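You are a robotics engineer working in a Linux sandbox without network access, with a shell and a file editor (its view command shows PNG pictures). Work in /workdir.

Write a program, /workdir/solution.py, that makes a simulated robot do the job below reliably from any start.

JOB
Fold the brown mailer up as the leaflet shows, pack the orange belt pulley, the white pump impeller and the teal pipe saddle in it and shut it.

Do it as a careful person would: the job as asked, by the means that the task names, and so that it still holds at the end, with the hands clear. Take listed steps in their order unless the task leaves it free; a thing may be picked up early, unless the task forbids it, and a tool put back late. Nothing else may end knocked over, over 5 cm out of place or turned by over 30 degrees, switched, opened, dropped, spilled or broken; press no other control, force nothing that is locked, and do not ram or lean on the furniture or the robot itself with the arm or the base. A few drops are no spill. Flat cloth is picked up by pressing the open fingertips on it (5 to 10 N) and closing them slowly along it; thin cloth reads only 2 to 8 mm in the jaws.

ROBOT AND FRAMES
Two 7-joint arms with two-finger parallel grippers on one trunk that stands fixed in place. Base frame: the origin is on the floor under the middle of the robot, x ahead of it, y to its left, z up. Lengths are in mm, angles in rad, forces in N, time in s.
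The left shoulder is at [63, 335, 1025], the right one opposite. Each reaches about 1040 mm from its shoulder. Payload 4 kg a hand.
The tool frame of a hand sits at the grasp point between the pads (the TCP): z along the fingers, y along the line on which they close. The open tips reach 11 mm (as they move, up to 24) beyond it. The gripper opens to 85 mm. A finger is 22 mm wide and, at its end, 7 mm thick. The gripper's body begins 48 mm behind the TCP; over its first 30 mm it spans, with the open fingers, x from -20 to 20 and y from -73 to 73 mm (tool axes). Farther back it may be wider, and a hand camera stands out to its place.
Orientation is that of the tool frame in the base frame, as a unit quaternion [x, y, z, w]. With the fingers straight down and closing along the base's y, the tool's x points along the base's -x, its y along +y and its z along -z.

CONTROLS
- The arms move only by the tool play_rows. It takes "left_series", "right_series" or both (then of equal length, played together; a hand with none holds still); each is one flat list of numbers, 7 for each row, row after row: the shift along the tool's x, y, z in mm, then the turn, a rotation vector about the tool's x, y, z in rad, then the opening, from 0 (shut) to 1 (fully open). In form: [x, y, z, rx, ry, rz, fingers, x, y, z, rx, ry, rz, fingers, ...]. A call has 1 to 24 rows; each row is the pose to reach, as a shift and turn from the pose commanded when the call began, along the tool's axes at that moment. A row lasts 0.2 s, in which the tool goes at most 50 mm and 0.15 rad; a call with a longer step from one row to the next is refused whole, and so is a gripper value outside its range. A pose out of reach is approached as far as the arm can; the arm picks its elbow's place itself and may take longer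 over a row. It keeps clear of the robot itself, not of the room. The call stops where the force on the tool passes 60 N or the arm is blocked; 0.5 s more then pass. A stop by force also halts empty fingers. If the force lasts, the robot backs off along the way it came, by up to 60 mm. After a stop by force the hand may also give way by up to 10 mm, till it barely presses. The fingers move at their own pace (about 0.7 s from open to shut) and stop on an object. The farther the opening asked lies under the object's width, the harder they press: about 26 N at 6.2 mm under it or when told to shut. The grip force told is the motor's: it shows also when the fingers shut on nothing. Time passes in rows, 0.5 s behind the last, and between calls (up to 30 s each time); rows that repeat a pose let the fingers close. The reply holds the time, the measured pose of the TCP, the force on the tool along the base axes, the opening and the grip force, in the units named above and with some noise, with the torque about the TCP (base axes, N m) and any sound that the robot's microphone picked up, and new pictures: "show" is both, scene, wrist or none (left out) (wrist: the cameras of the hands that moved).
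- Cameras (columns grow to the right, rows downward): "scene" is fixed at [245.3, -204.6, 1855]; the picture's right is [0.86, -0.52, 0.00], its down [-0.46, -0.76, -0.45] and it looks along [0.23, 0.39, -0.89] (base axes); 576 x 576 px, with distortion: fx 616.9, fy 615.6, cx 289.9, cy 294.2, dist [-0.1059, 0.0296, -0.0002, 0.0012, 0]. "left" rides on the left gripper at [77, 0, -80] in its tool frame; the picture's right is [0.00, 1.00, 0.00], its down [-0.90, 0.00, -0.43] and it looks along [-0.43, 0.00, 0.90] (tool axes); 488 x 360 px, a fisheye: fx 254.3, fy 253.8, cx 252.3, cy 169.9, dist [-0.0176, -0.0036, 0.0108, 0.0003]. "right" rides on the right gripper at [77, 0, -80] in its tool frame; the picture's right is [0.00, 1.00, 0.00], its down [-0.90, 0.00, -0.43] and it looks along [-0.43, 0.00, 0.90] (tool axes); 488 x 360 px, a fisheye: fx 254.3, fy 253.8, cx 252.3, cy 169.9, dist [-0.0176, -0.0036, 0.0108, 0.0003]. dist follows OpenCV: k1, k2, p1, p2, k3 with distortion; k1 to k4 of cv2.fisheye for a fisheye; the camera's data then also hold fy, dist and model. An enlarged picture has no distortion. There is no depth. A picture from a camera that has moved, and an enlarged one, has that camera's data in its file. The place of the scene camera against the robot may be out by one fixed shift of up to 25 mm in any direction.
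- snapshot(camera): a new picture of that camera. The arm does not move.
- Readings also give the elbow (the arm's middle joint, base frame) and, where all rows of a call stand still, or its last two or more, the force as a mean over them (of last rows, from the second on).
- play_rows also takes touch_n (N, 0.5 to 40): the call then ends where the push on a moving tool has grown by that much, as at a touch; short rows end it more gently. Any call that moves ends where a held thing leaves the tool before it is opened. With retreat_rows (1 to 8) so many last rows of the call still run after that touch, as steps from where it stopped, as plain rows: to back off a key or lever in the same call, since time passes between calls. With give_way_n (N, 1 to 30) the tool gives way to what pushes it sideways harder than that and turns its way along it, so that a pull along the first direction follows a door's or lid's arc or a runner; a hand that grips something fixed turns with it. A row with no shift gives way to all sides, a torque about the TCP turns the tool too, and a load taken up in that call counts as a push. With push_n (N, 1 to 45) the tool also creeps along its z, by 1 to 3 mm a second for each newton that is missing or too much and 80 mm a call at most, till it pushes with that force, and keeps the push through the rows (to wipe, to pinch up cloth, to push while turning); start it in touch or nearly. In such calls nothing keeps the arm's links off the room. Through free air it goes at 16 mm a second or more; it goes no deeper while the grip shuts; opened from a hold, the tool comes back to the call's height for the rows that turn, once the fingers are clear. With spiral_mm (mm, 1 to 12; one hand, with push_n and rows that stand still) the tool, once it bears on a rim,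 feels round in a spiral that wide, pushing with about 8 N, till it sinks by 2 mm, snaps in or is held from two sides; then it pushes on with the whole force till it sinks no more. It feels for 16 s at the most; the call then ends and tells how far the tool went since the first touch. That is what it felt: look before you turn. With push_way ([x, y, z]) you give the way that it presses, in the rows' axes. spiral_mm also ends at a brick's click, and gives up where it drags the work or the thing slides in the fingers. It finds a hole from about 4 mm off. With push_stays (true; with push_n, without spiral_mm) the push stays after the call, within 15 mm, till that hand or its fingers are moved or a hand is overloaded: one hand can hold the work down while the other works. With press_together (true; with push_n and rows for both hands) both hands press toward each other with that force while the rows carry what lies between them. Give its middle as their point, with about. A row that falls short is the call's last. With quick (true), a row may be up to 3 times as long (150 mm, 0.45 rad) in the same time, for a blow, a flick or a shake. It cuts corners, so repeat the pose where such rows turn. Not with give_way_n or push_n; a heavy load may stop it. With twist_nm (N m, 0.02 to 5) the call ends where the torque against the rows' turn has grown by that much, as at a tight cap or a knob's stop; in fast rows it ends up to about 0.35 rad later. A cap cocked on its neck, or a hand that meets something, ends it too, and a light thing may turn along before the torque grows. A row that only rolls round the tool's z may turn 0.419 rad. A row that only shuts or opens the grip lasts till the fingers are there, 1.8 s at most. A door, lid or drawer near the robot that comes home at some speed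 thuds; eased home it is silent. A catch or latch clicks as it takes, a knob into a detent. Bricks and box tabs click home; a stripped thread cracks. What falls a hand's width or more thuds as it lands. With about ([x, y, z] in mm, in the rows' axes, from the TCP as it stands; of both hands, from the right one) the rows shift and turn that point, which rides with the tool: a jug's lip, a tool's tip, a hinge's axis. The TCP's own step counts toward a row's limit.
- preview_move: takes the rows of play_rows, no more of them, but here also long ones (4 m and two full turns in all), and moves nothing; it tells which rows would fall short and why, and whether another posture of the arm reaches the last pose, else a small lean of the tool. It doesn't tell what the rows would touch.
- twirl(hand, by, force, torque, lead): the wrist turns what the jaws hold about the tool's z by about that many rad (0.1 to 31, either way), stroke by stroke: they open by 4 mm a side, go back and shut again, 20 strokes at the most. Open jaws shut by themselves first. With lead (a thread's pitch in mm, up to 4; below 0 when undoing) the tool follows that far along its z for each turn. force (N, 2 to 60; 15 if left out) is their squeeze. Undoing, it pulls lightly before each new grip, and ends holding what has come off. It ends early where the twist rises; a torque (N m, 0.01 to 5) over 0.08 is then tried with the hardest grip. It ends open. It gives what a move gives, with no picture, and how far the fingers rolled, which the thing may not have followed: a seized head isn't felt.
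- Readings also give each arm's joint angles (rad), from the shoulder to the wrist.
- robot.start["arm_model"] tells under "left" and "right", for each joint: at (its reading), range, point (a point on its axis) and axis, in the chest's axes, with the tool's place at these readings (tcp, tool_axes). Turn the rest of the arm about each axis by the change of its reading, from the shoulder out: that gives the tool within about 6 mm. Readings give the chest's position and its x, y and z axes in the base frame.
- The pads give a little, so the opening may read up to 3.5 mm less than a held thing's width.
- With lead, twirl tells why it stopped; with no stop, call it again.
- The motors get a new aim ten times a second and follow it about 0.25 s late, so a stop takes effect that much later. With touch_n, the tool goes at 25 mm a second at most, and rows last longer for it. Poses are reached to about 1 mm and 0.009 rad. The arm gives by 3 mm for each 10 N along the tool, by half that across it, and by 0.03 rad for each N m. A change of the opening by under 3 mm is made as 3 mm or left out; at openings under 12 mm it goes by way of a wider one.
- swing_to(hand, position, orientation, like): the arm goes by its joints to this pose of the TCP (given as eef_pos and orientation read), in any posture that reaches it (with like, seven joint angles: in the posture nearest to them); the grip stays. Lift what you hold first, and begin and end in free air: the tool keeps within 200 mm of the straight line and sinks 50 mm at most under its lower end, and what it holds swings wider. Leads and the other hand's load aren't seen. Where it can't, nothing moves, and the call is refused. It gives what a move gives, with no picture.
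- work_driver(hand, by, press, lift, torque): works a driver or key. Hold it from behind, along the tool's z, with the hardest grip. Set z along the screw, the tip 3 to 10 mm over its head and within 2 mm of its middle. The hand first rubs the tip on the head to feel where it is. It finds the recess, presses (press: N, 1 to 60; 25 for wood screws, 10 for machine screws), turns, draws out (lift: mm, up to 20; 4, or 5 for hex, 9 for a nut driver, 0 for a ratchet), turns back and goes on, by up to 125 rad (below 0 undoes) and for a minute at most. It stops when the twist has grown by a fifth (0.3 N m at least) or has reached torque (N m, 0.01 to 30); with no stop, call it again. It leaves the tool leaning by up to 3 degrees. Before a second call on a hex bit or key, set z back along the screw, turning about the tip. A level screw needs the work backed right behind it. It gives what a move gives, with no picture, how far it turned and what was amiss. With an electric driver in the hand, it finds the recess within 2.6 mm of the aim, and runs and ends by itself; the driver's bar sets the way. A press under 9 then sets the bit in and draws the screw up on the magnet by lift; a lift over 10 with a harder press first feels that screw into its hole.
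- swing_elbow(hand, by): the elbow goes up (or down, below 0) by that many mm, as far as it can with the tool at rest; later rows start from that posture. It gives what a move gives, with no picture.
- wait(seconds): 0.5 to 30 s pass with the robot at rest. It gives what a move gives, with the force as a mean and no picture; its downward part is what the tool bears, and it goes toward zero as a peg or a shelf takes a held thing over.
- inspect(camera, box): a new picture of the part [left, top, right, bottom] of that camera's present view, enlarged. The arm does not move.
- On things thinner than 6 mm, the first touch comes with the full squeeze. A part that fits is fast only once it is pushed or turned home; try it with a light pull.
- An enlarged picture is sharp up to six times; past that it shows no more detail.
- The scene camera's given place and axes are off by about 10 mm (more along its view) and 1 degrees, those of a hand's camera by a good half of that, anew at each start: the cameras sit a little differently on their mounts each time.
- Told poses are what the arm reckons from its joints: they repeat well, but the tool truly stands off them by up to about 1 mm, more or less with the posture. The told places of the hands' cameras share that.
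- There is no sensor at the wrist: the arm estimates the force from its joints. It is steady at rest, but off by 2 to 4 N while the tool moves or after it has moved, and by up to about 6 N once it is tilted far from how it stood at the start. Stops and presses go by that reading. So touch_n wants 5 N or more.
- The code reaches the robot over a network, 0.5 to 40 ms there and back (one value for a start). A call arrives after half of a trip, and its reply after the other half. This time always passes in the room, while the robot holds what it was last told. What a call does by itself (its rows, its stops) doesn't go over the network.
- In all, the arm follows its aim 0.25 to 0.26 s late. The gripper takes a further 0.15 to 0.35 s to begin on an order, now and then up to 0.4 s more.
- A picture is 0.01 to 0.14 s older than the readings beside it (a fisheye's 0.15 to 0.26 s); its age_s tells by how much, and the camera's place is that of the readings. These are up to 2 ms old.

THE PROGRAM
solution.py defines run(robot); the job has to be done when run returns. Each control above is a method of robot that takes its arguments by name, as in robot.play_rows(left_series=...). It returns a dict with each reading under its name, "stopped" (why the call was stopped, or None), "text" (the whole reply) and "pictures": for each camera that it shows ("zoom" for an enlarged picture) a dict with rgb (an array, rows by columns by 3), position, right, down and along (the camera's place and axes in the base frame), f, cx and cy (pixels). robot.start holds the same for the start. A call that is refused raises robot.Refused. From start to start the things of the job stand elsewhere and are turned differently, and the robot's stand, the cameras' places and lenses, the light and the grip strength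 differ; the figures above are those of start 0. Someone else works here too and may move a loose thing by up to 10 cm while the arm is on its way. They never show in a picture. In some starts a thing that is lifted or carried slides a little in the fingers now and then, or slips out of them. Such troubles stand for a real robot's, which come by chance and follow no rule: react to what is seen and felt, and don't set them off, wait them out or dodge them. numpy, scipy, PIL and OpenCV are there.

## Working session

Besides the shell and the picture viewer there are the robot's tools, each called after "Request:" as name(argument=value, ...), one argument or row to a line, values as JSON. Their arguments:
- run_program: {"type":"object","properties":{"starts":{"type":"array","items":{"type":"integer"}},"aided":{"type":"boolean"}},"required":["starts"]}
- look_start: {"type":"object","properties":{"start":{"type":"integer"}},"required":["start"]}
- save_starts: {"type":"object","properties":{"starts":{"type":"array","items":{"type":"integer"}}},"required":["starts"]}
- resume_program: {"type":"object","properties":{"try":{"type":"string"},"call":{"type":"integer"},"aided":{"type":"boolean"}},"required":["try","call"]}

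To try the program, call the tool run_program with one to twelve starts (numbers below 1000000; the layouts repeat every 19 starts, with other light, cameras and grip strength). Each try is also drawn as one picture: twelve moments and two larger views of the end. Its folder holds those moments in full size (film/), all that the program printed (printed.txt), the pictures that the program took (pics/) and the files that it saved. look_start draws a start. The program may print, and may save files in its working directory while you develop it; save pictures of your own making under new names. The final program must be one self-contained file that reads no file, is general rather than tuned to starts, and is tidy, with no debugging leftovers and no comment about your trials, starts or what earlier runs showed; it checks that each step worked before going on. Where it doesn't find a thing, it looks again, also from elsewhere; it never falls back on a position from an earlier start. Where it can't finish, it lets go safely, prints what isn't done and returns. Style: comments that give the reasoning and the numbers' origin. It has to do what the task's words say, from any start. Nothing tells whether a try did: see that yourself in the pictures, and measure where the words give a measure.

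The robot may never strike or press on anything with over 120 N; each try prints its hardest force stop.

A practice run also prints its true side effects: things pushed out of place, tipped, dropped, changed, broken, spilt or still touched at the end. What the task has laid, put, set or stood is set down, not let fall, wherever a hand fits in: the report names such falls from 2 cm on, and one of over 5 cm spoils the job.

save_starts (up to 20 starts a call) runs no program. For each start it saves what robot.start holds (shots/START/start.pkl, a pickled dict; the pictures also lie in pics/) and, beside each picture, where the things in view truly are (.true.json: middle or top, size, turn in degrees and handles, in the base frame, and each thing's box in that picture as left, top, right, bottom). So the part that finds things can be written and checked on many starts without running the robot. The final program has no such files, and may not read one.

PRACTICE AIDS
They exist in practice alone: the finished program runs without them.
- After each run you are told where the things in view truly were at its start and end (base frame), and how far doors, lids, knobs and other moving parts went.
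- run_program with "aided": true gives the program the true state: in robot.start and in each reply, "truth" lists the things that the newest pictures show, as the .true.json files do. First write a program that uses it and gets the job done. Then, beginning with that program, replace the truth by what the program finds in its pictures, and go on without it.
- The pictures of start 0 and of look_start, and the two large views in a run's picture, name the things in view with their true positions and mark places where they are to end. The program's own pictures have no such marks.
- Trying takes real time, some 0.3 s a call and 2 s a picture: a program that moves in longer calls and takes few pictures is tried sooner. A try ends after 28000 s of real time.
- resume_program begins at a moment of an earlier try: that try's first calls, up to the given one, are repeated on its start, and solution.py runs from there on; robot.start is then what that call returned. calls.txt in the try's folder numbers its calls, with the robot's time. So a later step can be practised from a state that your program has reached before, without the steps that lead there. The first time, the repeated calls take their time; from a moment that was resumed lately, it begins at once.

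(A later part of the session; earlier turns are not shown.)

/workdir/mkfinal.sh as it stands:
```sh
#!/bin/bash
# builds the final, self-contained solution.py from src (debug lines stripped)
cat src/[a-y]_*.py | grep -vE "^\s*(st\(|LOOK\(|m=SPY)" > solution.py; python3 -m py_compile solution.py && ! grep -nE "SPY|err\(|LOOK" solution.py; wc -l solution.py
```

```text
truly, at the end (base frame, mm): brown mailer middle [481.0, 120.0, 741.0], turned -91.0 degrees; orange belt pulley middle [499.0, 83.0, 751.0], turned -178.0 degrees; brown mailer inside top [485.0, 120.0, 743.0], turned -91.0 degrees; teal pipe saddle middle [466.0, 121.0, 751.0], turned -91.0 degrees; grey order tray middle [634.0, -171.0, 744.0], turned 92.0 degrees; brown mailer right wall top middle [480.0, 34.0, 809.0], turned to 91.0 degrees (shut 90.0, open 0.0); brown mailer left wall top middle [482.0, 205.0, 809.0], turned to 92.6 degrees (shut 90.0, open 0.0); brown mailer right outer wall middle [480.0, 31.0, 776.0], turned to 89.6 degrees (shut 90.0, open 0.0); brown mailer left outer wall middle [482.0, 208.0, 776.0], turned to 89.6 degrees (shut 90.0, open 0.0); brown mailer left lid wing middle [484.0, 197.0, 783.0], turned to 89.2 degrees (shut 90.0, open 0.0); brown mailer right lid wing middle [482.0, 43.0, 783.0], turned to 90.4 degrees (shut 90.0, open 0.0); brown mailer right front ear middle [451.0, 35.0, 774.0], turned to 89.4 degrees (shut 90.0, open 0.0); brown mailer right inner wall middle [480.0, 38.0, 776.0], turned to 88.4 degrees (shut 90.0, open 0.0); brown mailer left inner wall middle [482.0, 201.0, 776.0], turned to 86.8 degrees (shut 90.0, open 0.0); blue cloth middle [763.0, 615.0, 763.0], its own corners [[687.0, 639.0, 741.0], [694.0, 526.0, 747.0], [841.0, 649.0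, 741.0], [748.0, 677.0, 758.0]], 21% lying open
truly, parts that move: brown mailer back wall turns from 90 (shut) to 0 (open) degrees: -0 at the start, -0.3 to 153.7 on the way, 91.1 at the end; brown mailer right back ear turns from 90 (shut) to 0 (open) degrees: 0 at the start, -48.5 to 157.3 on the way, 89.4 at the end; brown mailer lid turns from 90 (shut) to 0 (open) degrees: -0 at the start, -30.4 to 91.1 on the way, 90.9 at the end; brown mailer left back ear turns from 90 (shut) to 0 (open) degrees: 0 at the start, -48.5 to 157.2 on the way, 89.5 at the end; brown mailer right outer wall turns from 90 (shut) to 0 (open) degrees: -0 at the start, -0.1 to 90.4 on the way, 89.6 at the end; brown mailer left outer wall turns from 90 (shut) to 0 (open) degrees: -0 at the start, -0 to 90.4 on the way, 89.6 at the end; brown mailer front wall turns from 90 (shut) to 0 (open) degrees: -0 at the start, -16.7 to 90.8 on the way, 89.3 at the end; brown mailer right lid wing turns from 90 (shut) to 0 (open) degrees: 0 at the start, -12.3 to 155.3 on the way, 90.4 at the end
The mailer is folded, packed and shut.

start 821398: the program ran to its end; ended at 857 s after 393 calls; force stops 0; side effects: none; picture: runs/087_start821398/film.png
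truly, at the start (base frame, mm): brown mailer middle [430.0, 184.0, 741.0], turned -43.0 degrees; orange belt pulley middle [416.0, -165.0, 752.0], turned 5.0 degrees; brown mailer inside top [433.0, 187.0, 743.0], turned -43.0 degrees; white pump impeller middle [410.0, -95.0, 752.0], turned 5.0 degrees; teal pipe saddle middle [403.0, -26.0, 752.0], turned 5.0 degrees; brown mailer back wall middle [488.0, 246.0, 741.0], turned to -0.0 degrees (shut 90.0, open 0.0); grey order tray middle [410.0, -95.0, 744.0], turned 5.0 degrees; brown mailer lid middle [546.0, 307.0, 741.0], turned to -0.0 degrees (shut 90.0, open 0.0); brown mailer right back ear middle [566.0, 171.0, 741.0], turned to 0.0 degrees (shut 90.0, open 0.0); brown mailer left back ear middle [409.0, 319.0, 741.0], turned to 0.0 degrees (shut 90.0, open 0.0); brown mailer right lid wing middle [620.0, 237.0, 741.0], turned to 0.0 degrees (shut 90.0, open 0.0); brown mailer right outer wall middle [519.0, 100.0, 741.0], turned to -0.0 degrees (shut 90.0, open 0.0); brown mailer left lid wing middle [471.0, 377.0, 741.0], turned to 0.0 degrees (shut 90.0, open 0.0); brown mailer left outer wall middle [340.0, 267.0, 741.0], turned to -0.0 degrees (shut 90.0, open 0.0); brown mailer front wall middle [372.0, 121.0, 741.0], turned to 0.0 degrees (shut 90.0, open 0.0); brown mailer tuck flap middle [600.0, 366.0, 741.0], turned to -0.0 degrees (shut 90.0, open 0.0)
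truly, at the end (base frame, mm): brown mailer middle [483.0, 140.0, 741.0], turned -92.0 degrees; orange belt pulley middle [497.0, 96.0, 751.0], turned 28.0 degrees; brown mailer inside top [487.0, 140.0, 743.0], turned -92.0 degrees; teal pipe saddle middle [458.0, 139.0, 751.0], turned 88.0 degrees; grey order tray middle [410.0, -95.0, 744.0], turned 5.0 degrees; brown mailer right wall top middle [480.0, 55.0, 809.0], turned to 90.5 degrees (shut 90.0, open 0.0); brown mailer left wall top middle [486.0, 225.0, 809.0], turned to 92.5 degrees (shut 90.0, open 0.0); blue cloth middle [663.0, 715.0, 763.0], its own corners [[587.0, 739.0, 741.0], [594.0, 626.0, 747.0], [741.0, 749.0, 741.0], [648.0, 777.0, 758.0]], 21% lying open; brown mailer right outer wall middle [480.0, 51.0, 776.0], turned to 89.6 degrees (shut 90.0, open 0.0); brown mailer left outer wall middle [486.0, 228.0, 776.0], turned to 89.6 degrees (shut 90.0, open 0.0); brown mailer right lid wing middle [482.0, 63.0, 782.0], turned to 91.4 degrees (shut 90.0, open 0.0); brown mailer right front ear middle [451.0, 56.0, 774.0], turned to 89.4 degrees (shut 90.0, open 0.0); brown mailer right inner wall middle [480.0, 58.0, 776.0], turned to 88.9 degrees (shut 90.0, open 0.0); brown mailer left lid wing middle [488.0, 217.0, 782.0], turned to 89.1 degrees (shut 90.0, open 0.0); brown mailer left inner wall middle [486.0, 221.0, 776.0], turned to 86.9 degrees (shut 90.0, open 0.0)
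truly, parts that move: brown mailer back wall turns from 90 (shut) to 0 (open) degrees: -0 at the start, -0 to 154.1 on the way, 91.1 at the end; brown mailer lid turns from 90 (shut) to 0 (open) degrees: -0 at the start, -31.6 to 91.5 on the way, 91.4 at the end; brown mailer right back ear turns from 90 (shut) to 0 (open) degrees: 0 at the start, -50 to 154.5 on the way, 89.5 at the end; brown mailer left back ear turns from 90 (shut) to 0 (open) degrees: 0 at the start, -50 to 155.7 on the way, 89.5 at the end; brown mailer right lid wing turns from 90 (shut) to 0 (open) degrees: 0 at the start, -9.5 to 155.9 on the way, 91.4 at the end; brown mailer right outer wall turns from 90 (shut) to 0 (open) degrees: -0 at the start, -0.2 to 90.4 on the way, 89.6 at the end; brown mailer left lid wing turns from 90 (shut) to 0 (open) degrees: 0 at the start, 0 to 152 on the way, 89.1 at the end; brown mailer left outer wall turns from 90 (shut) to 0 (open) degrees: -0 at the start, -0 to 90.3 on the way, 89.6 at the end
The mailer is folded, packed and shut.

start 669496: the program ran to its end; ended at 854 s after 401 calls; force stops 0; side effects: none; picture: runs/087_start669496/film.png
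truly, at the start (base frame, mm): brown mailer middle [453.0, 98.0, 741.0], turned -48.0 degrees; orange belt pulley middle [599.0, -322.0, 752.0], turned 25.0 degrees; brown mailer inside top [456.0, 101.0, 743.0], turned -48.0 degrees; white pump impeller middle [570.0, -259.0, 752.0], turned 25.0 degrees; teal pipe saddle middle [541.0, -196.0, 752.0], turned 25.0 degrees; grey order tray middle [570.0, -259.0, 744.0], turned 25.0 degrees; brown mailer front wall middle [389.0, 42.0, 741.0], turned to 0.0 degrees (shut 90.0, open 0.0); brown mailer right outer wall middle [534.0, 7.0, 741.0], turned to -0.0 degrees (shut 90.0, open 0.0); brown mailer right front ear middle [462.0, -38.0, 741.0], turned to -0.0 degrees (shut 90.0, open 0.0); brown mailer back wall middle [517.0, 155.0, 741.0], turned to -0.0 degrees (shut 90.0, open 0.0); brown mailer right back ear middle [587.0, 74.0, 741.0], turned to 0.0 degrees (shut 90.0, open 0.0); brown mailer right wall top middle [559.0, -21.0, 741.0], turned to -0.0 degrees (shut 90.0, open 0.0); brown mailer left front ear middle [319.0, 123.0, 741.0], turned to -0.0 degrees (shut 90.0, open 0.0); brown mailer left outer wall middle [372.0, 190.0, 741.0], turned to -0.0 degrees (shut 90.0, open 0.0); brown mailer left back ear middle [444.0, 235.0, 741.0], turned to 0.0 degrees (shut 90.0, open 0.0); brown mailer right inner wall middle [583.0, -48.0, 741.0], turned to -0.0 degrees (shut 90.0, open 0.0)
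truly, at the end (base frame, mm): brown mailer middle [482.0, 115.0, 741.0], turned -91.0 degrees; orange belt pulley middle [497.0, 73.0, 751.0], turned 73.0 degrees; brown mailer inside top [486.0, 115.0, 743.0], turned -91.0 degrees; teal pipe saddle middle [455.0, 114.0, 751.0], turned 89.0 degrees; grey order tray middle [570.0, -259.0, 744.0], turned 25.0 degrees; blue cloth middle [664.0, 565.0, 763.0], its own corners [[587.0, 589.0, 741.0], [594.0, 476.0, 747.0], [741.0, 599.0, 741.0], [648.0, 627.0, 758.0]], 21% lying open; brown mailer left wall top middle [484.0, 200.0, 809.0], turned to 93.1 degrees (shut 90.0, open 0.0); brown mailer right wall top middle [481.0, 29.0, 810.0], turned to 90.3 degrees (shut 90.0, open 0.0); brown mailer left outer wall middle [484.0, 203.0, 776.0], turned to 89.6 degrees (shut 90.0, open 0.0); brown mailer right outer wall middle [481.0, 26.0, 776.0], turned to 89.6 degrees (shut 90.0, open 0.0); brown mailer left lid wing middle [486.0, 192.0, 782.0], turned to 89.9 degrees (shut 90.0, open 0.0); brown mailer right lid wing middle [483.0, 37.0, 782.0], turned to 89.2 degrees (shut 90.0, open 0.0); brown mailer right front ear middle [451.0, 30.0, 774.0], turned to 89.4 degrees (shut 90.0, open 0.0); brown mailer left inner wall middle [484.0, 196.0, 776.0], turned to 86.3 degrees (shut 90.0, open 0.0); brown mailer right inner wall middle [481.0, 33.0, 776.0], turned to 89.1 degrees (shut 90.0, open 0.0)
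truly, parts that move: brown mailer front wall turns from 90 (shut) to 0 (open) degrees: 0 at the start, -17 to 90.7 on the way, 89.3 at the end; brown mailer right outer wall turns from 90 (shut) to 0 (open) degrees: -0 at the start, -0.3 to 90.4 on the way, 89.6 at the end; brown mailer right front ear turns from 90 (shut) to 0 (open) degrees: -0 at the start, -0 to 154.2 on the way, 89.4 at the end; brown mailer back wall turns from 90 (shut) to 0 (open) degrees: -0 at the start, -0 to 152.7 on the way, 91.1 at the end; brown mailer right back ear turns from 90 (shut) to 0 (open) degrees: 0 at the start, -44.8 to 156.9 on the way, 89.5 at the end; brown mailer right wall top turns from 90 (shut) to 0 (open) degrees: -0 at the start, -0 to 97 on the way, 90.3 at the end; brown mailer left front ear turns from 90 (shut) to 0 (open) degrees: -0 at the start, -0 to 155 on the way, 89.5 at the end; brown mailer left outer wall turns from 90 (shut) to 0 (open) degrees: -0 at the start, -0 to 90.4 on the way, 89.6 at the end
The mailer is folded, packed and shut.

start 45614: the program ran to its end; ended at 835 s after 383 calls; force stops 0; side effects: none; picture: runs/087_start45614/film.png
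truly, at the start (base frame, mm): brown mailer middle [416.0, 256.0, 741.0], turned -104.0 degrees; orange belt pulley middle [597.0, -94.0, 752.0], turned -150.0 degrees; brown mailer inside top [420.0, 255.0, 743.0], turned -104.0 degrees; white pump impeller middle [632.0, -155.0, 752.0], turned -150.0 degrees; teal pipe saddle middle [667.0, -215.0, 752.0], turned -150.0 degrees; brown mailer left back ear middle [524.0, 340.0, 741.0], turned to 0.0 degrees (shut 90.0, open 0.0); brown mailer left lid wing middle [605.0, 314.0, 741.0], turned to 0.0 degrees (shut 90.0, open 0.0); brown mailer back wall middle [499.0, 235.0, 741.0], turned to -0.0 degrees (shut 90.0, open 0.0); brown mailer lid middle [580.0, 215.0, 741.0], turned to -0.0 degrees (shut 90.0, open 0.0); brown mailer left outer wall middle [446.0, 375.0, 741.0], turned to -0.0 degrees (shut 90.0, open 0.0); brown mailer left wall top middle [455.0, 411.0, 741.0], turned to -0.0 degrees (shut 90.0, open 0.0); brown mailer left inner wall middle [464.0, 447.0, 741.0], turned to -0.0 degrees (shut 90.0, open 0.0); brown mailer tuck flap middle [658.0, 195.0, 741.0], turned to -0.0 degrees (shut 90.0, open 0.0); brown mailer left front ear middle [361.0, 381.0, 741.0], turned to -0.0 degrees (shut 90.0, open 0.0); brown mailer right back ear middle [471.0, 131.0, 741.0], turned to 0.0 degrees (shut 90.0, open 0.0); brown mailer right lid wing middle [554.0, 116.0, 741.0], turned to 0.0 degrees (shut 90.0, open 0.0)
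truly, at the end (base frame, mm): brown mailer middle [483.0, 118.0, 741.0], turned -91.0 degrees; orange belt pulley middle [498.0, 77.0, 751.0], turned -35.0 degrees; brown mailer inside top [487.0, 118.0, 743.0], turned -91.0 degrees; teal pipe saddle middle [468.0, 118.0, 751.0], turned -91.0 degrees; grey order tray middle [632.0, -155.0, 744.0], turned -150.0 degrees; brown mailer right wall top middle [482.0, 33.0, 809.0], turned to 91.4 degrees (shut 90.0, open 0.0); brown mailer left wall top middle [485.0, 203.0, 809.0], turned to 93.0 degrees (shut 90.0, open 0.0); brown mailer right outer wall middle [482.0, 29.0, 776.0], turned to 89.6 degrees (shut 90.0, open 0.0); brown mailer right lid wing middle [484.0, 40.0, 782.0], turned to 89.1 degrees (shut 90.0, open 0.0); brown mailer right front ear middle [453.0, 33.0, 774.0], turned to 89.4 degrees (shut 90.0, open 0.0); brown mailer left outer wall middle [485.0, 206.0, 776.0], turned to 89.6 degrees (shut 90.0, open 0.0); brown mailer right inner wall middle [482.0, 36.0, 776.0], turned to 88.0 degrees (shut 90.0, open 0.0); brown mailer left lid wing middle [486.0, 195.0, 782.0], turned to 89.2 degrees (shut 90.0, open 0.0); brown mailer left inner wall middle [485.0, 199.0, 776.0], turned to 86.4 degrees (shut 90.0, open 0.0); blue cloth middle [714.0, 665.0, 763.0], its own corners [[637.0, 688.0, 741.0], [644.0, 576.0, 747.0], [791.0, 699.0, 741.0], [698.0, 726.0, 758.0]], 21% lying open; brown mailer lid middle [484.0, 118.0, 807.0], turned to 91.4 degrees (shut 90.0, open 0.0)
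truly, parts that move: brown mailer left back ear turns from 90 (shut) to 0 (open) degrees: 0 at the start, -49.2 to 155.6 on the way, 89.5 at the end; brown mailer left lid wing turns from 90 (shut) to 0 (open) degrees: 0 at the start, 0 to 152.3 on the way, 89.2 at the end; brown mailer back wall turns from 90 (shut) to 0 (open) degrees: -0 at the start, -0 to 153.9 on the way, 91.1 at the end; brown mailer lid turns from 90 (shut) to 0 (open) degrees: -0 at the start, -30.6 to 91.5 on the way, 91.4 at the end; brown mailer left outer wall turns from 90 (shut) to 0 (open) degrees: -0 at the start, -0 to 90.3 on the way, 89.6 at the end; brown mailer left wall top turns from 90 (shut) to 0 (open) degrees: -0 at the start, -0 to 99.4 on the way, 93 at the end; brown mailer left inner wall turns from 90 (shut) to 0 (open) degrees: -0 at the start, -0 to 110.1 on the way, 86.4 at the end; brown mailer tuck flap turns from 90 (shut) to 0 (open) degrees: -0 at the start, -1.7 to 124.1 on the way, 88.2 at the end
The mailer is folded, packed and shut.

start 589301: the program ran to its end; ended at 838 s after 383 calls; force stops 0; side effects: none; picture: runs/087_start589301/film.png
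truly, at the start (base frame, mm): brown mailer middle [432.0, 213.0, 741.0], turned -121.0 degrees; orange belt pulley middle [469.0, -156.0, 752.0], turned -101.0 degrees; brown mailer inside top [435.0, 211.0, 743.0], turned -121.0 degrees; white pump impeller middle [538.0, -170.0, 752.0], turned -101.0 degrees; teal pipe saddle middle [606.0, -183.0, 752.0], turned -101.0 degrees; brown mailer back wall middle [505.0, 168.0, 741.0], turned to -0.0 degrees (shut 90.0, open 0.0); brown mailer left back ear middle [560.0, 261.0, 741.0], turned to 0.0 degrees (shut 90.0, open 0.0); brown mailer left outer wall middle [496.0, 317.0, 741.0], turned to -0.0 degrees (shut 90.0, open 0.0); brown mailer lid middle [576.0, 124.0, 741.0], turned to -0.0 degrees (shut 90.0, open 0.0); brown mailer left lid wing middle [629.0, 212.0, 741.0], turned to 0.0 degrees (shut 90.0, open 0.0); brown mailer left wall top middle [515.0, 349.0, 741.0], turned to -0.0 degrees (shut 90.0, open 0.0); brown mailer right back ear middle [447.0, 77.0, 741.0], turned to 0.0 degrees (shut 90.0, open 0.0); brown mailer front wall middle [359.0, 258.0, 741.0], turned to 0.0 degrees (shut 90.0, open 0.0); brown mailer left front ear middle [416.0, 349.0, 741.0], turned to -0.0 degrees (shut 90.0, open 0.0); brown mailer right outer wall middle [368.0, 109.0, 741.0], turned to -0.0 degrees (shut 90.0, open 0.0); grey order tray middle [538.0, -170.0, 744.0], turned -101.0 degrees
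truly, at the end (base frame, mm): brown mailer middle [484.0, 117.0, 741.0], turned -91.0 degrees; orange belt pulley middle [499.0, 74.0, 751.0], turned -76.0 degrees; brown mailer inside top [488.0, 117.0, 743.0], turned -91.0 degrees; teal pipe saddle middle [461.0, 117.0, 751.0], turned 90.0 degrees; grey order tray middle [538.0, -170.0, 744.0], turned -101.0 degrees; brown mailer left wall top middle [486.0, 202.0, 809.0], turned to 93.1 degrees (shut 90.0, open 0.0); brown mailer right wall top middle [483.0, 32.0, 810.0], turned to 88.4 degrees (shut 90.0, open 0.0); brown mailer left outer wall middle [486.0, 205.0, 776.0], turned to 89.6 degrees (shut 90.0, open 0.0); brown mailer right outer wall middle [483.0, 28.0, 776.0], turned to 89.6 degrees (shut 90.0, open 0.0); brown mailer left lid wing middle [487.0, 194.0, 783.0], turned to 90.4 degrees (shut 90.0, open 0.0); brown mailer right lid wing middle [485.0, 40.0, 783.0], turned to 89.1 degrees (shut 90.0, open 0.0); brown mailer left inner wall middle [486.0, 198.0, 776.0], turned to 86.3 degrees (shut 90.0, open 0.0); brown mailer right inner wall middle [483.0, 36.0, 777.0], turned to 91.0 degrees (shut 90.0, open 0.0); blue cloth middle [714.0, 665.0, 763.0], its own corners [[637.0, 688.0, 741.0], [644.0, 576.0, 747.0], [791.0, 699.0, 741.0], [698.0, 726.0, 758.0]], 21% lying open
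truly, parts that move: brown mailer back wall turns from 90 (shut) to 0 (open) degrees: -0 at the start, -0 to 153.5 on the way, 91.1 at the end; brown mailer left back ear turns from 90 (shut) to 0 (open) degrees: 0 at the start, -47.9 to 154.4 on the way, 89.5 at the end; brown mailer left outer wall turns from 90 (shut) to 0 (open) degrees: -0 at the start, -0 to 90.3 on the way, 89.6 at the end; brown mailer lid turns from 90 (shut) to 0 (open) degrees: -0 at the start, -30 to 91.2 on the way, 91.1 at the end; brown mailer left lid wing turns from 90 (shut) to 0 (open) degrees: 0 at the start, 0 to 154.8 on the way, 90.4 at the end; brown mailer left wall top turns from 90 (shut) to 0 (open) degrees: -0 at the start, -0 to 98.3 on the way, 93.1 at the end; brown mailer right back ear turns from 90 (shut) to 0 (open) degrees: 0 at the start, -47.9 to 157.6 on the way, 89.4 at the end; brown mailer front wall turns from 90 (shut) to 0 (open) degrees: 0 at the start, -16.3 to 90.5 on the way, 89.3 at the end
The mailer is folded, packed and shut.

start 975725: the program ran to its end; ended at 882 s after 408 calls; force stops 0; side effects: none; picture: runs/087_start975725/film.png
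truly, at the start (base frame, mm): brown mailer middle [419.0, 194.0, 741.0], turned -153.0 degrees; orange belt pulley middle [502.0, -338.0, 752.0], turned -11.0 degrees; brown mailer inside top [421.0, 190.0, 743.0], turned -153.0 degrees; white pump impeller middle [516.0, -270.0, 752.0], turned -11.0 degrees; teal pipe saddle middle [530.0, -202.0, 752.0], turned -11.0 degrees; brown mailer left back ear middle [553.0, 167.0, 741.0], turned to 0.0 degrees (shut 90.0, open 0.0); grey order tray middle [516.0, -270.0, 744.0], turned -11.0 degrees; brown mailer back wall middle [458.0, 117.0, 741.0], turned to -0.0 degrees (shut 90.0, open 0.0); brown mailer left outer wall middle [528.0, 249.0, 741.0], turned to -0.0 degrees (shut 90.0, open 0.0); brown mailer left lid wing middle [586.0, 89.0, 741.0], turned to 0.0 degrees (shut 90.0, open 0.0); brown mailer left wall top middle [562.0, 266.0, 741.0], turned to -0.0 degrees (shut 90.0, open 0.0); brown mailer lid middle [495.0, 42.0, 741.0], turned to -0.0 degrees (shut 90.0, open 0.0); brown mailer left inner wall middle [594.0, 282.0, 741.0], turned to -0.0 degrees (shut 90.0, open 0.0); brown mailer left front ear middle [477.0, 317.0, 741.0], turned to -0.0 degrees (shut 90.0, open 0.0); brown mailer front wall middle [381.0, 270.0, 741.0], turned to 0.0 degrees (shut 90.0, open 0.0); brown mailer right back ear middle [361.0, 70.0, 741.0], turned to 0.0 degrees (shut 90.0, open 0.0)
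truly, at the end (base frame, mm): brown mailer middle [481.0, 116.0, 741.0], turned -90.0 degrees; orange belt pulley middle [496.0, 74.0, 751.0], turned 42.0 degrees; brown mailer inside top [485.0, 116.0, 743.0], turned -90.0 degrees; teal pipe saddle middle [454.0, 115.0, 751.0], turned 90.0 degrees; grey order tray middle [516.0, -270.0, 744.0], turned -11.0 degrees; blue cloth middle [664.0, 565.0, 763.0], its own corners [[587.0, 589.0, 741.0], [594.0, 476.0, 747.0], [741.0, 599.0, 741.0], [648.0, 627.0, 758.0]], 21% lying open; brown mailer right wall top middle [481.0, 31.0, 809.0], turned to 91.0 degrees (shut 90.0, open 0.0); brown mailer left wall top middle [482.0, 201.0, 809.0], turned to 93.5 degrees (shut 90.0, open 0.0); brown mailer right outer wall middle [481.0, 27.0, 776.0], turned to 89.6 degrees (shut 90.0, open 0.0); brown mailer right lid wing middle [483.0, 38.0, 782.0], turned to 89.1 degrees (shut 90.0, open 0.0); brown mailer right front ear middle [451.0, 31.0, 774.0], turned to 89.4 degrees (shut 90.0, open 0.0); brown mailer left outer wall middle [482.0, 204.0, 776.0], turned to 89.6 degrees (shut 90.0, open 0.0); brown mailer right inner wall middle [481.0, 34.0, 776.0], turned to 88.4 degrees (shut 90.0, open 0.0); brown mailer left lid wing middle [484.0, 193.0, 782.0], turned to 89.1 degrees (shut 90.0, open 0.0); brown mailer left inner wall middle [482.0, 197.0, 776.0], turned to 85.9 degrees (shut 90.0, open 0.0)
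truly, parts that move: brown mailer left back ear turns from 90 (shut) to 0 (open) degrees: 0 at the start, -48.2 to 151.6 on the way, 89.5 at the end; brown mailer back wall turns from 90 (shut) to 0 (open) degrees: -0 at the start, -0 to 153.6 on the way, 91.1 at the end; brown mailer left outer wall turns from 90 (shut) to 0 (open) degrees: -0 at the start, -0 to 90.4 on the way, 89.6 at the end; brown mailer left lid wing turns from 90 (shut) to 0 (open) degrees: 0 at the start, 0 to 151.2 on the way, 89.1 at the end; brown mailer left wall top turns from 90 (shut) to 0 (open) degrees: -0 at the start, -0 to 98.2 on the way, 93.5 at the end; brown mailer lid turns from 90 (shut) to 0 (open) degrees: -0 at the start, -29.9 to 91.5 on the way, 91.4 at the end; brown mailer left inner wall turns from 90 (shut) to 0 (open) degrees: -0 at the start, -0 to 109.5 on the way, 85.9 at the end; brown mailer left front ear turns from 90 (shut) to 0 (open) degrees: -0 at the start, -0 to 162.1 on the way, 89.8 at the end
white pump impeller: the white pump impeller is not in the jaws
The mailer is folded, packed and shut.
```

```bash
cd /workdir; cp solution.py solution_087.py; cat > dev/inbox.py <<'E'
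import sys,glob,json,numpy as np
from PIL import Image,ImageDraw
# last look down into the mailer of each try, and the last film frame
ds=sorted(glob.glob('/workdir/runs/%s_*'%sys.argv[1])); W=4 if len(ds)>6 else 3
S=Image.new('RGB',(W*320,((len(ds)+W-1)//W)*170))
for i,d in enumerate(ds):
    best=None
    for f in sorted(glob.glob(d+'/pics/*_right.json')):
        j=json.load(open(f)); p=np.array(j['position']); a=np.array(j['along'])
        if 330<p[0]<440 and 80<p[1]<190 and 950<p[2]<1020 and a[2]<-0.8: best=f
    x,y=i%W*320,i//W*170
    if best: S.paste(Image.open(best[:-5]+'.png').crop((140,50,360,270)).resize((160,160)),(x,y))
    S.paste(Image.open(sorted(glob.glob(d+'/film/*.png'))[-1]).crop((100,100,480,480)).resize((160,160)),(x+160,y))
    ImageDraw.Draw(S).text((x+2,y+158),d.split('start')[1],fill='yellow')
S.save('/workdir/pics/v.png')
E
python3 dev/inbox.py 087; for s in 785118 975725; do python3 - <<E
import glob,json,numpy as np
for f in sorted(glob.glob('/workdir/runs/087_start$s/pics/*_right.json'))[-24:-7]:
    j=json.load(open(f)); print(f.split('/')[-1][:3],np.round(j['position']).astype(int).tolist(),end='; ')
print()
E
done
```

```text
188 [391, -5, 1035]; 214 [389, -4, 1037]; 258 [442, -203, 1152]; 264 [641, -52, 930]; 271 [399, 122, 986]; 278 [398, 124, 973]; 284 [443, -203, 1151]; 289 [607, -66, 930]; 300 [399, 124, 974]; 305 [562, -114, 1150]; 310 [627, -55, 930]; 319 [397, 123, 985]; 326 [398, 123, 973]; 331 [442, -203, 1150]; 337 [564, -100, 930]; 345 [396, 123, 985]; 352 [398, 123, 974]; 
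189 [385, -67, 1036]; 216 [387, -67, 1036]; 261 [442, -204, 1151]; 267 [482, -307, 930]; 275 [402, 120, 985]; 283 [406, 120, 973]; 288 [441, -203, 1151]; 293 [495, -238, 930]; 305 [403, 118, 973]; 310 [478, -278, 1151]; 315 [484, -294, 929]; 322 [400, 118, 983]; 330 [401, 118, 971]; 335 [443, -203, 1150]; 340 [536, -172, 930]; 349 [402, 117, 983]; 356 [403, 118, 972]; 
```

View /workdir/pics/v.png

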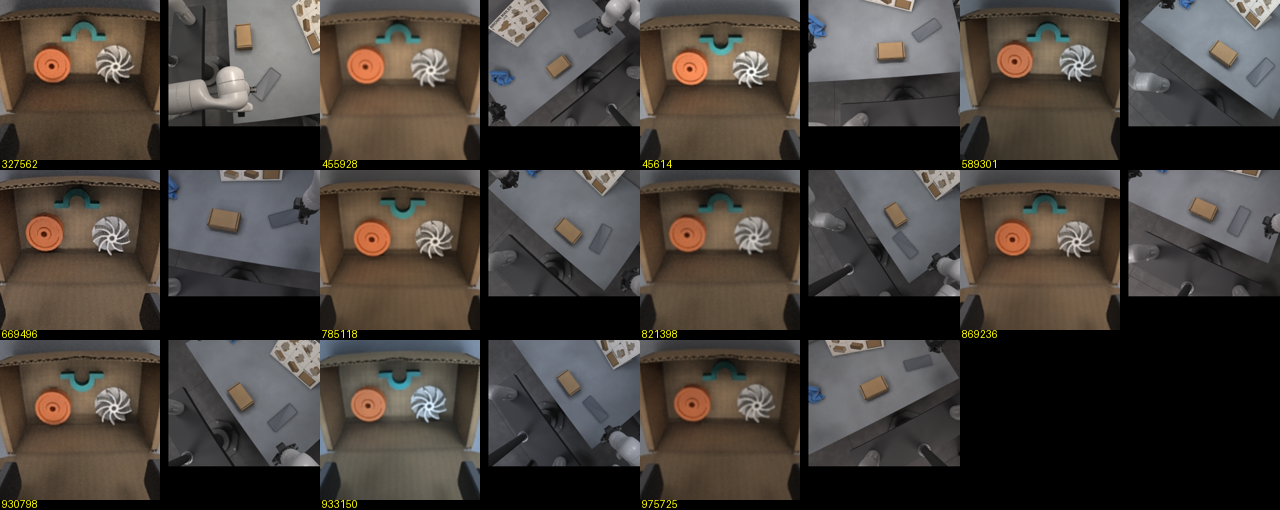

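```bash
cd /workdir && python3 - <<'E'
from PIL import Image
S=Image.new('RGB',(4*300,260))
for i,f in enumerate(['785118/pics/289','785118/pics/310','975725/pics/293','975725/pics/315']):
    S.paste(Image.open('runs/087_start%s_right.png'%f).crop((100,40,400,300)),(i*300,0))
S.save('pics/v.png')
E
sed -n 287,296p runs/087_start785118/calls.txt | tr '\n' ';'; echo;  sed -n 291,300p runs/087_start975725/calls.txt | tr '\n' ';'; echo; grep -h "gripped" runs/07[5-9]*/log.txt | grep -oE "R\[[^L]*" | grep -oE "g[0-9]+" | sort | uniq -c | tr '\n' ' '
```

```text
287 640.5 s wait;288 640.6 s snapshot;289 647.0 s swing_to;290 648.5 s play_rows;291 650.0 s play_rows;292 651.1 s wait;293 651.1 s snapshot;294 652.7 s play_rows;295 654.5 s play_rows;296 656.0 s play_rows;
291 626.8 s snapshot;292 630.0 s swing_to;293 630.7 s play_rows;294 632.2 s play_rows;295 633.2 s wait;296 633.2 s snapshot;297 634.8 s play_rows;298 636.5 s play_rows;299 638.0 s play_rows;300 639.2 s play_rows;
     17 g46       2 g47      15 g48      23 g52 
```

View /workdir/pics/v.png

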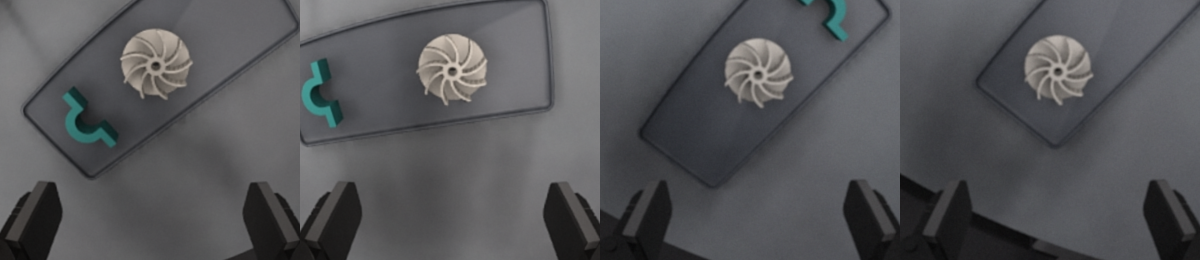

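```bash
cd /workdir && cat > solution.py <<'E'
def run(robot):
    r=robot.snapshot(camera='right')
    print(robot.start['right_eef_pos'],robot.start['right_force'],robot.start['right_grip_width'],[(t['name'],t['centre']) for t in r['truth'] if 'mailer' not in t['name']])
E
```

```text
(no output)
```

Request:
resume_program(
  try="087_start975725",
  call=297,
  aided=true,
)

```text
start 975725: the program ran to its end; ended at 635 s after 1 calls; force stops 0; side effects: none; picture: runs/088_start975725/film.png
truly, at the start (base frame, mm): brown mailer middle [419.0, 194.0, 741.0], turned -153.0 degrees; orange belt pulley middle [502.0, -338.0, 752.0], turned -11.0 degrees; brown mailer inside top [421.0, 190.0, 743.0], turned -153.0 degrees; white pump impeller middle [516.0, -270.0, 752.0], turned -11.0 degrees; teal pipe saddle middle [530.0, -202.0, 752.0], turned -11.0 degrees; brown mailer left back ear middle [553.0, 167.0, 741.0], turned to 0.0 degrees (shut 90.0, open 0.0); grey order tray middle [516.0, -270.0, 744.0], turned -11.0 degrees; brown mailer back wall middle [458.0, 117.0, 741.0], turned to -0.0 degrees (shut 90.0, open 0.0); brown mailer left outer wall middle [528.0, 249.0, 741.0], turned to -0.0 degrees (shut 90.0, open 0.0); brown mailer left lid wing middle [586.0, 89.0, 741.0], turned to 0.0 degrees (shut 90.0, open 0.0); brown mailer left wall top middle [562.0, 266.0, 741.0], turned to -0.0 degrees (shut 90.0, open 0.0); brown mailer lid middle [495.0, 42.0, 741.0], turned to -0.0 degrees (shut 90.0, open 0.0); brown mailer left inner wall middle [594.0, 282.0, 741.0], turned to -0.0 degrees (shut 90.0, open 0.0); brown mailer left front ear middle [477.0, 317.0, 741.0], turned to -0.0 degrees (shut 90.0, open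 0.0); brown mailer front wall middle [381.0, 270.0, 741.0], turned to 0.0 degrees (shut 90.0, open 0.0); brown mailer right back ear middle [361.0, 70.0, 741.0], turned to 0.0 degrees (shut 90.0, open 0.0)
truly, at the end (base frame, mm): brown mailer middle [480.0, 120.0, 741.0], turned -89.0 degrees; orange belt pulley middle [496.0, 79.0, 751.0], turned 43.0 degrees; brown mailer inside top [484.0, 120.0, 743.0], turned -89.0 degrees; white pump impeller middle [496.0, 161.0, 751.0], turned 52.0 degrees; teal pipe saddle middle [530.0, -202.0, 752.0], turned -11.0 degrees; grey order tray middle [516.0, -270.0, 744.0], turned -11.0 degrees; brown mailer right lid wing middle [544.0, 18.0, 858.0], turned to 0.2 degrees (shut 90.0, open 0.0); brown mailer right back ear middle [511.0, 35.0, 774.0], turned to 89.4 degrees (shut 90.0, open 0.0); brown mailer right outer wall middle [481.0, 31.0, 776.0], turned to 89.6 degrees (shut 90.0, open 0.0); brown mailer right wall top middle [481.0, 34.0, 809.0], turned to 93.3 degrees (shut 90.0, open 0.0); brown mailer right inner wall middle [481.0, 38.0, 776.0], turned to 86.1 degrees (shut 90.0, open 0.0); brown mailer right front ear middle [452.0, 34.0, 774.0], turned to 89.4 degrees (shut 90.0, open 0.0); brown mailer back wall middle [532.0, 120.0, 776.0], turned to 89.3 degrees (shut 90.0, open 0.0); brown mailer lid middle [543.0, 120.0, 858.0], turned to -11.2 degrees (shut 90.0, open 0.0); brown mailer front wall middle [429.0, 119.0, 775.0], turned to 89.3 degrees (shut 90.0, open 0.0); blue cloth middle [664.0, 565.0, 763.0], its own corners [[587.0, 589.0, 741.0], [594.0, 476.0, 747.0], [741.0, 599.0, 741.0], [648.0, 627.0, 758.0]], 21% lying open
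truly, parts that move: brown mailer left back ear turns from 90 (shut) to 0 (open) degrees: 0 at the start, -48.2 to 151.6 on the way, 89.4 at the end; brown mailer back wall turns from 90 (shut) to 0 (open) degrees: -0 at the start, -0 to 153.6 on the way, 89.3 at the end; brown mailer left outer wall turns from 90 (shut) to 0 (open) degrees: -0 at the start, -0 to 90.3 on the way, 89.6 at the end; brown mailer left lid wing turns from 90 (shut) to 0 (open) degrees: 0 at the start, 0 to 1.5 on the way, 1.1 at the end; brown mailer left wall top turns from 90 (shut) to 0 (open) degrees: -0 at the start, -0 to 98.2 on the way, 94.8 at the end; brown mailer lid turns from 90 (shut) to 0 (open) degrees: -0 at the start, -29.9 to 1 on the way, -11.2 at the end; brown mailer left inner wall turns from 90 (shut) to 0 (open) degrees: -0 at the start, -0 to 109.5 on the way, 84.6 at the end; brown mailer left front ear turns from 90 (shut) to 0 (open) degrees: -0 at the start, -0 to 162.1 on the way, 89.5 at the end
[529.2, -211.1, 794.8] [1.2, -1.0, 1.5] 72.5 [('orange belt pulley', [496.0, 79.0, 751.0]), ('white pump impeller', [496.0, 161.0, 751.0]), ('teal pipe saddle', [530.0, -202.0, 752.0]), ('grey order tray', [516.0, -270.0, 744.0]), ('blue cloth', [664.0, 565.0, 763.0])]
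```

```bash
cd /workdir && ./mkfinal.sh
```

```text
1634 solution.py
```

```bash
cd /workdir && python3 - <<'E'
import glob
for s in ('975725','785118'):
    d='runs/087_start'+s
    C=[l.split() for l in open(d+'/calls.txt')]
    sn=[c for c in C if c[3]=='snapshot']
    P=sorted(f.split('/')[-1] for f in glob.glob(d+'/pics/*.png') if not f.split('/')[-1].startswith('000'))
    print(len(sn),len(P),[(c[0],p[:3]) for c,p in zip(sn,P) if 280<int(p[:3])<320])
E
sed -n 250,262p runs/087_start975725/calls.txt | tr '\n' ';'
cat > solution.py <<'E'
def run(robot):
    r=robot.snapshot(camera='right')
    print(robot.start['right_eef_pos'],robot.start['right_force'],robot.start['right_grip_width'],[(t['name'],t['centre']) for t in r['truth'] if 'mailer' not in t['name']])
E
```

```text
47 47 [('241', '283'), ('246', '288'), ('251', '293'), ('262', '305'), ('267', '310'), ('272', '315')]
47 47 [('243', '284'), ('248', '289'), ('258', '300'), ('263', '305'), ('268', '310'), ('276', '319')]
250 561.8 s wait;251 561.9 s snapshot;252 563.6 s play_rows;253 565.4 s play_rows;254 566.9 s play_rows;255 568.2 s play_rows;256 569.5 s play_rows;257 571.0 s play_rows;258 574.4 s swing_to;259 575.9 s play_rows;260 579.9 s play_rows;261 580.9 s wait;262 581.0 s snapshot;
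```

Request:
resume_program(
  try="087_start975725",
  call=252,
  aided=true,
)

```text
start 975725: the program ran to its end; ended at 564 s after 1 calls; force stops 0; side effects: none; picture: runs/089_start975725/film.png
truly, at the start (base frame, mm): brown mailer middle [419.0, 194.0, 741.0], turned -153.0 degrees; orange belt pulley middle [502.0, -338.0, 752.0], turned -11.0 degrees; brown mailer inside top [421.0, 190.0, 743.0], turned -153.0 degrees; white pump impeller middle [516.0, -270.0, 752.0], turned -11.0 degrees; teal pipe saddle middle [530.0, -202.0, 752.0], turned -11.0 degrees; brown mailer left back ear middle [553.0, 167.0, 741.0], turned to 0.0 degrees (shut 90.0, open 0.0); grey order tray middle [516.0, -270.0, 744.0], turned -11.0 degrees; brown mailer back wall middle [458.0, 117.0, 741.0], turned to -0.0 degrees (shut 90.0, open 0.0); brown mailer left outer wall middle [528.0, 249.0, 741.0], turned to -0.0 degrees (shut 90.0, open 0.0); brown mailer left lid wing middle [586.0, 89.0, 741.0], turned to 0.0 degrees (shut 90.0, open 0.0); brown mailer left wall top middle [562.0, 266.0, 741.0], turned to -0.0 degrees (shut 90.0, open 0.0); brown mailer lid middle [495.0, 42.0, 741.0], turned to -0.0 degrees (shut 90.0, open 0.0); brown mailer left inner wall middle [594.0, 282.0, 741.0], turned to -0.0 degrees (shut 90.0, open 0.0); brown mailer left front ear middle [477.0, 317.0, 741.0], turned to -0.0 degrees (shut 90.0, open 0.0); brown mailer front wall middle [381.0, 270.0, 741.0], turned to 0.0 degrees (shut 90.0, open 0.0); brown mailer right back ear middle [361.0, 70.0, 741.0], turned to 0.0 degrees (shut 90.0, open 0.0)
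truly, at the end (base frame, mm): brown mailer middle [480.0, 120.0, 742.0], turned -89.0 degrees; orange belt pulley middle [496.0, 79.0, 751.0], turned 43.0 degrees; brown mailer inside top [484.0, 120.0, 743.0], turned -89.0 degrees; white pump impeller middle [506.0, -316.0, 752.0], turned -13.0 degrees; teal pipe saddle middle [530.0, -202.0, 752.0], turned -11.0 degrees; grey order tray middle [516.0, -270.0, 744.0], turned -11.0 degrees; brown mailer right lid wing middle [544.0, 18.0, 858.0], turned to 0.2 degrees (shut 90.0, open 0.0); brown mailer right outer wall middle [481.0, 31.0, 776.0], turned to 89.6 degrees (shut 90.0, open 0.0); brown mailer right back ear middle [511.0, 35.0, 774.0], turned to 89.4 degrees (shut 90.0, open 0.0); brown mailer right wall top middle [481.0, 34.0, 809.0], turned to 93.3 degrees (shut 90.0, open 0.0); brown mailer right inner wall middle [481.0, 38.0, 776.0], turned to 86.1 degrees (shut 90.0, open 0.0); brown mailer right front ear middle [452.0, 34.0, 774.0], turned to 89.4 degrees (shut 90.0, open 0.0); blue cloth middle [664.0, 565.0, 763.0], its own corners [[587.0, 589.0, 741.0], [594.0, 476.0, 747.0], [741.0, 599.0, 741.0], [648.0, 627.0, 758.0]], 21% lying open; brown mailer left lid wing middle [541.0, 222.0, 858.0], turned to 1.1 degrees (shut 90.0, open 0.0); brown mailer back wall middle [532.0, 120.0, 776.0], turned to 89.3 degrees (shut 90.0, open 0.0); brown mailer lid middle [543.0, 120.0, 858.0], turned to -11.2 degrees (shut 90.0, open 0.0)
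truly, parts that move: brown mailer left back ear turns from 90 (shut) to 0 (open) degrees: 0 at the start, -48.2 to 151.6 on the way, 89.4 at the end; brown mailer back wall turns from 90 (shut) to 0 (open) degrees: -0 at the start, -0 to 153.6 on the way, 89.3 at the end; brown mailer left outer wall turns from 90 (shut) to 0 (open) degrees: -0 at the start, -0 to 90.3 on the way, 89.6 at the end; brown mailer left lid wing turns from 90 (shut) to 0 (open) degrees: 0 at the start, 0 to 1.5 on the way, 1.1 at the end; brown mailer left wall top turns from 90 (shut) to 0 (open) degrees: -0 at the start, -0 to 98.2 on the way, 94.9 at the end; brown mailer lid turns from 90 (shut) to 0 (open) degrees: -0 at the start, -29.9 to 1 on the way, -11.2 at the end; brown mailer left inner wall turns from 90 (shut) to 0 (open) degrees: -0 at the start, -0 to 109.5 on the way, 84.5 at the end; brown mailer left front ear turns from 90 (shut) to 0 (open) degrees: -0 at the start, -0 to 162.1 on the way, 89.5 at the end
[516.6, -271.4, 795.7] [0.3, 0.1, 2.3] 67.9 [('orange belt pulley', [496.0, 79.0, 751.0]), ('white pump impeller', [506.0, -314.0, 752.0]), ('teal pipe saddle', [530.0, -202.0, 752.0]), ('grey order tray', [516.0, -270.0, 744.0]), ('blue cloth', [664.0, 565.0, 763.0])]
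```

```bash
cd /workdir && ./mkfinal.sh
```

```text
1634 solution.py
```

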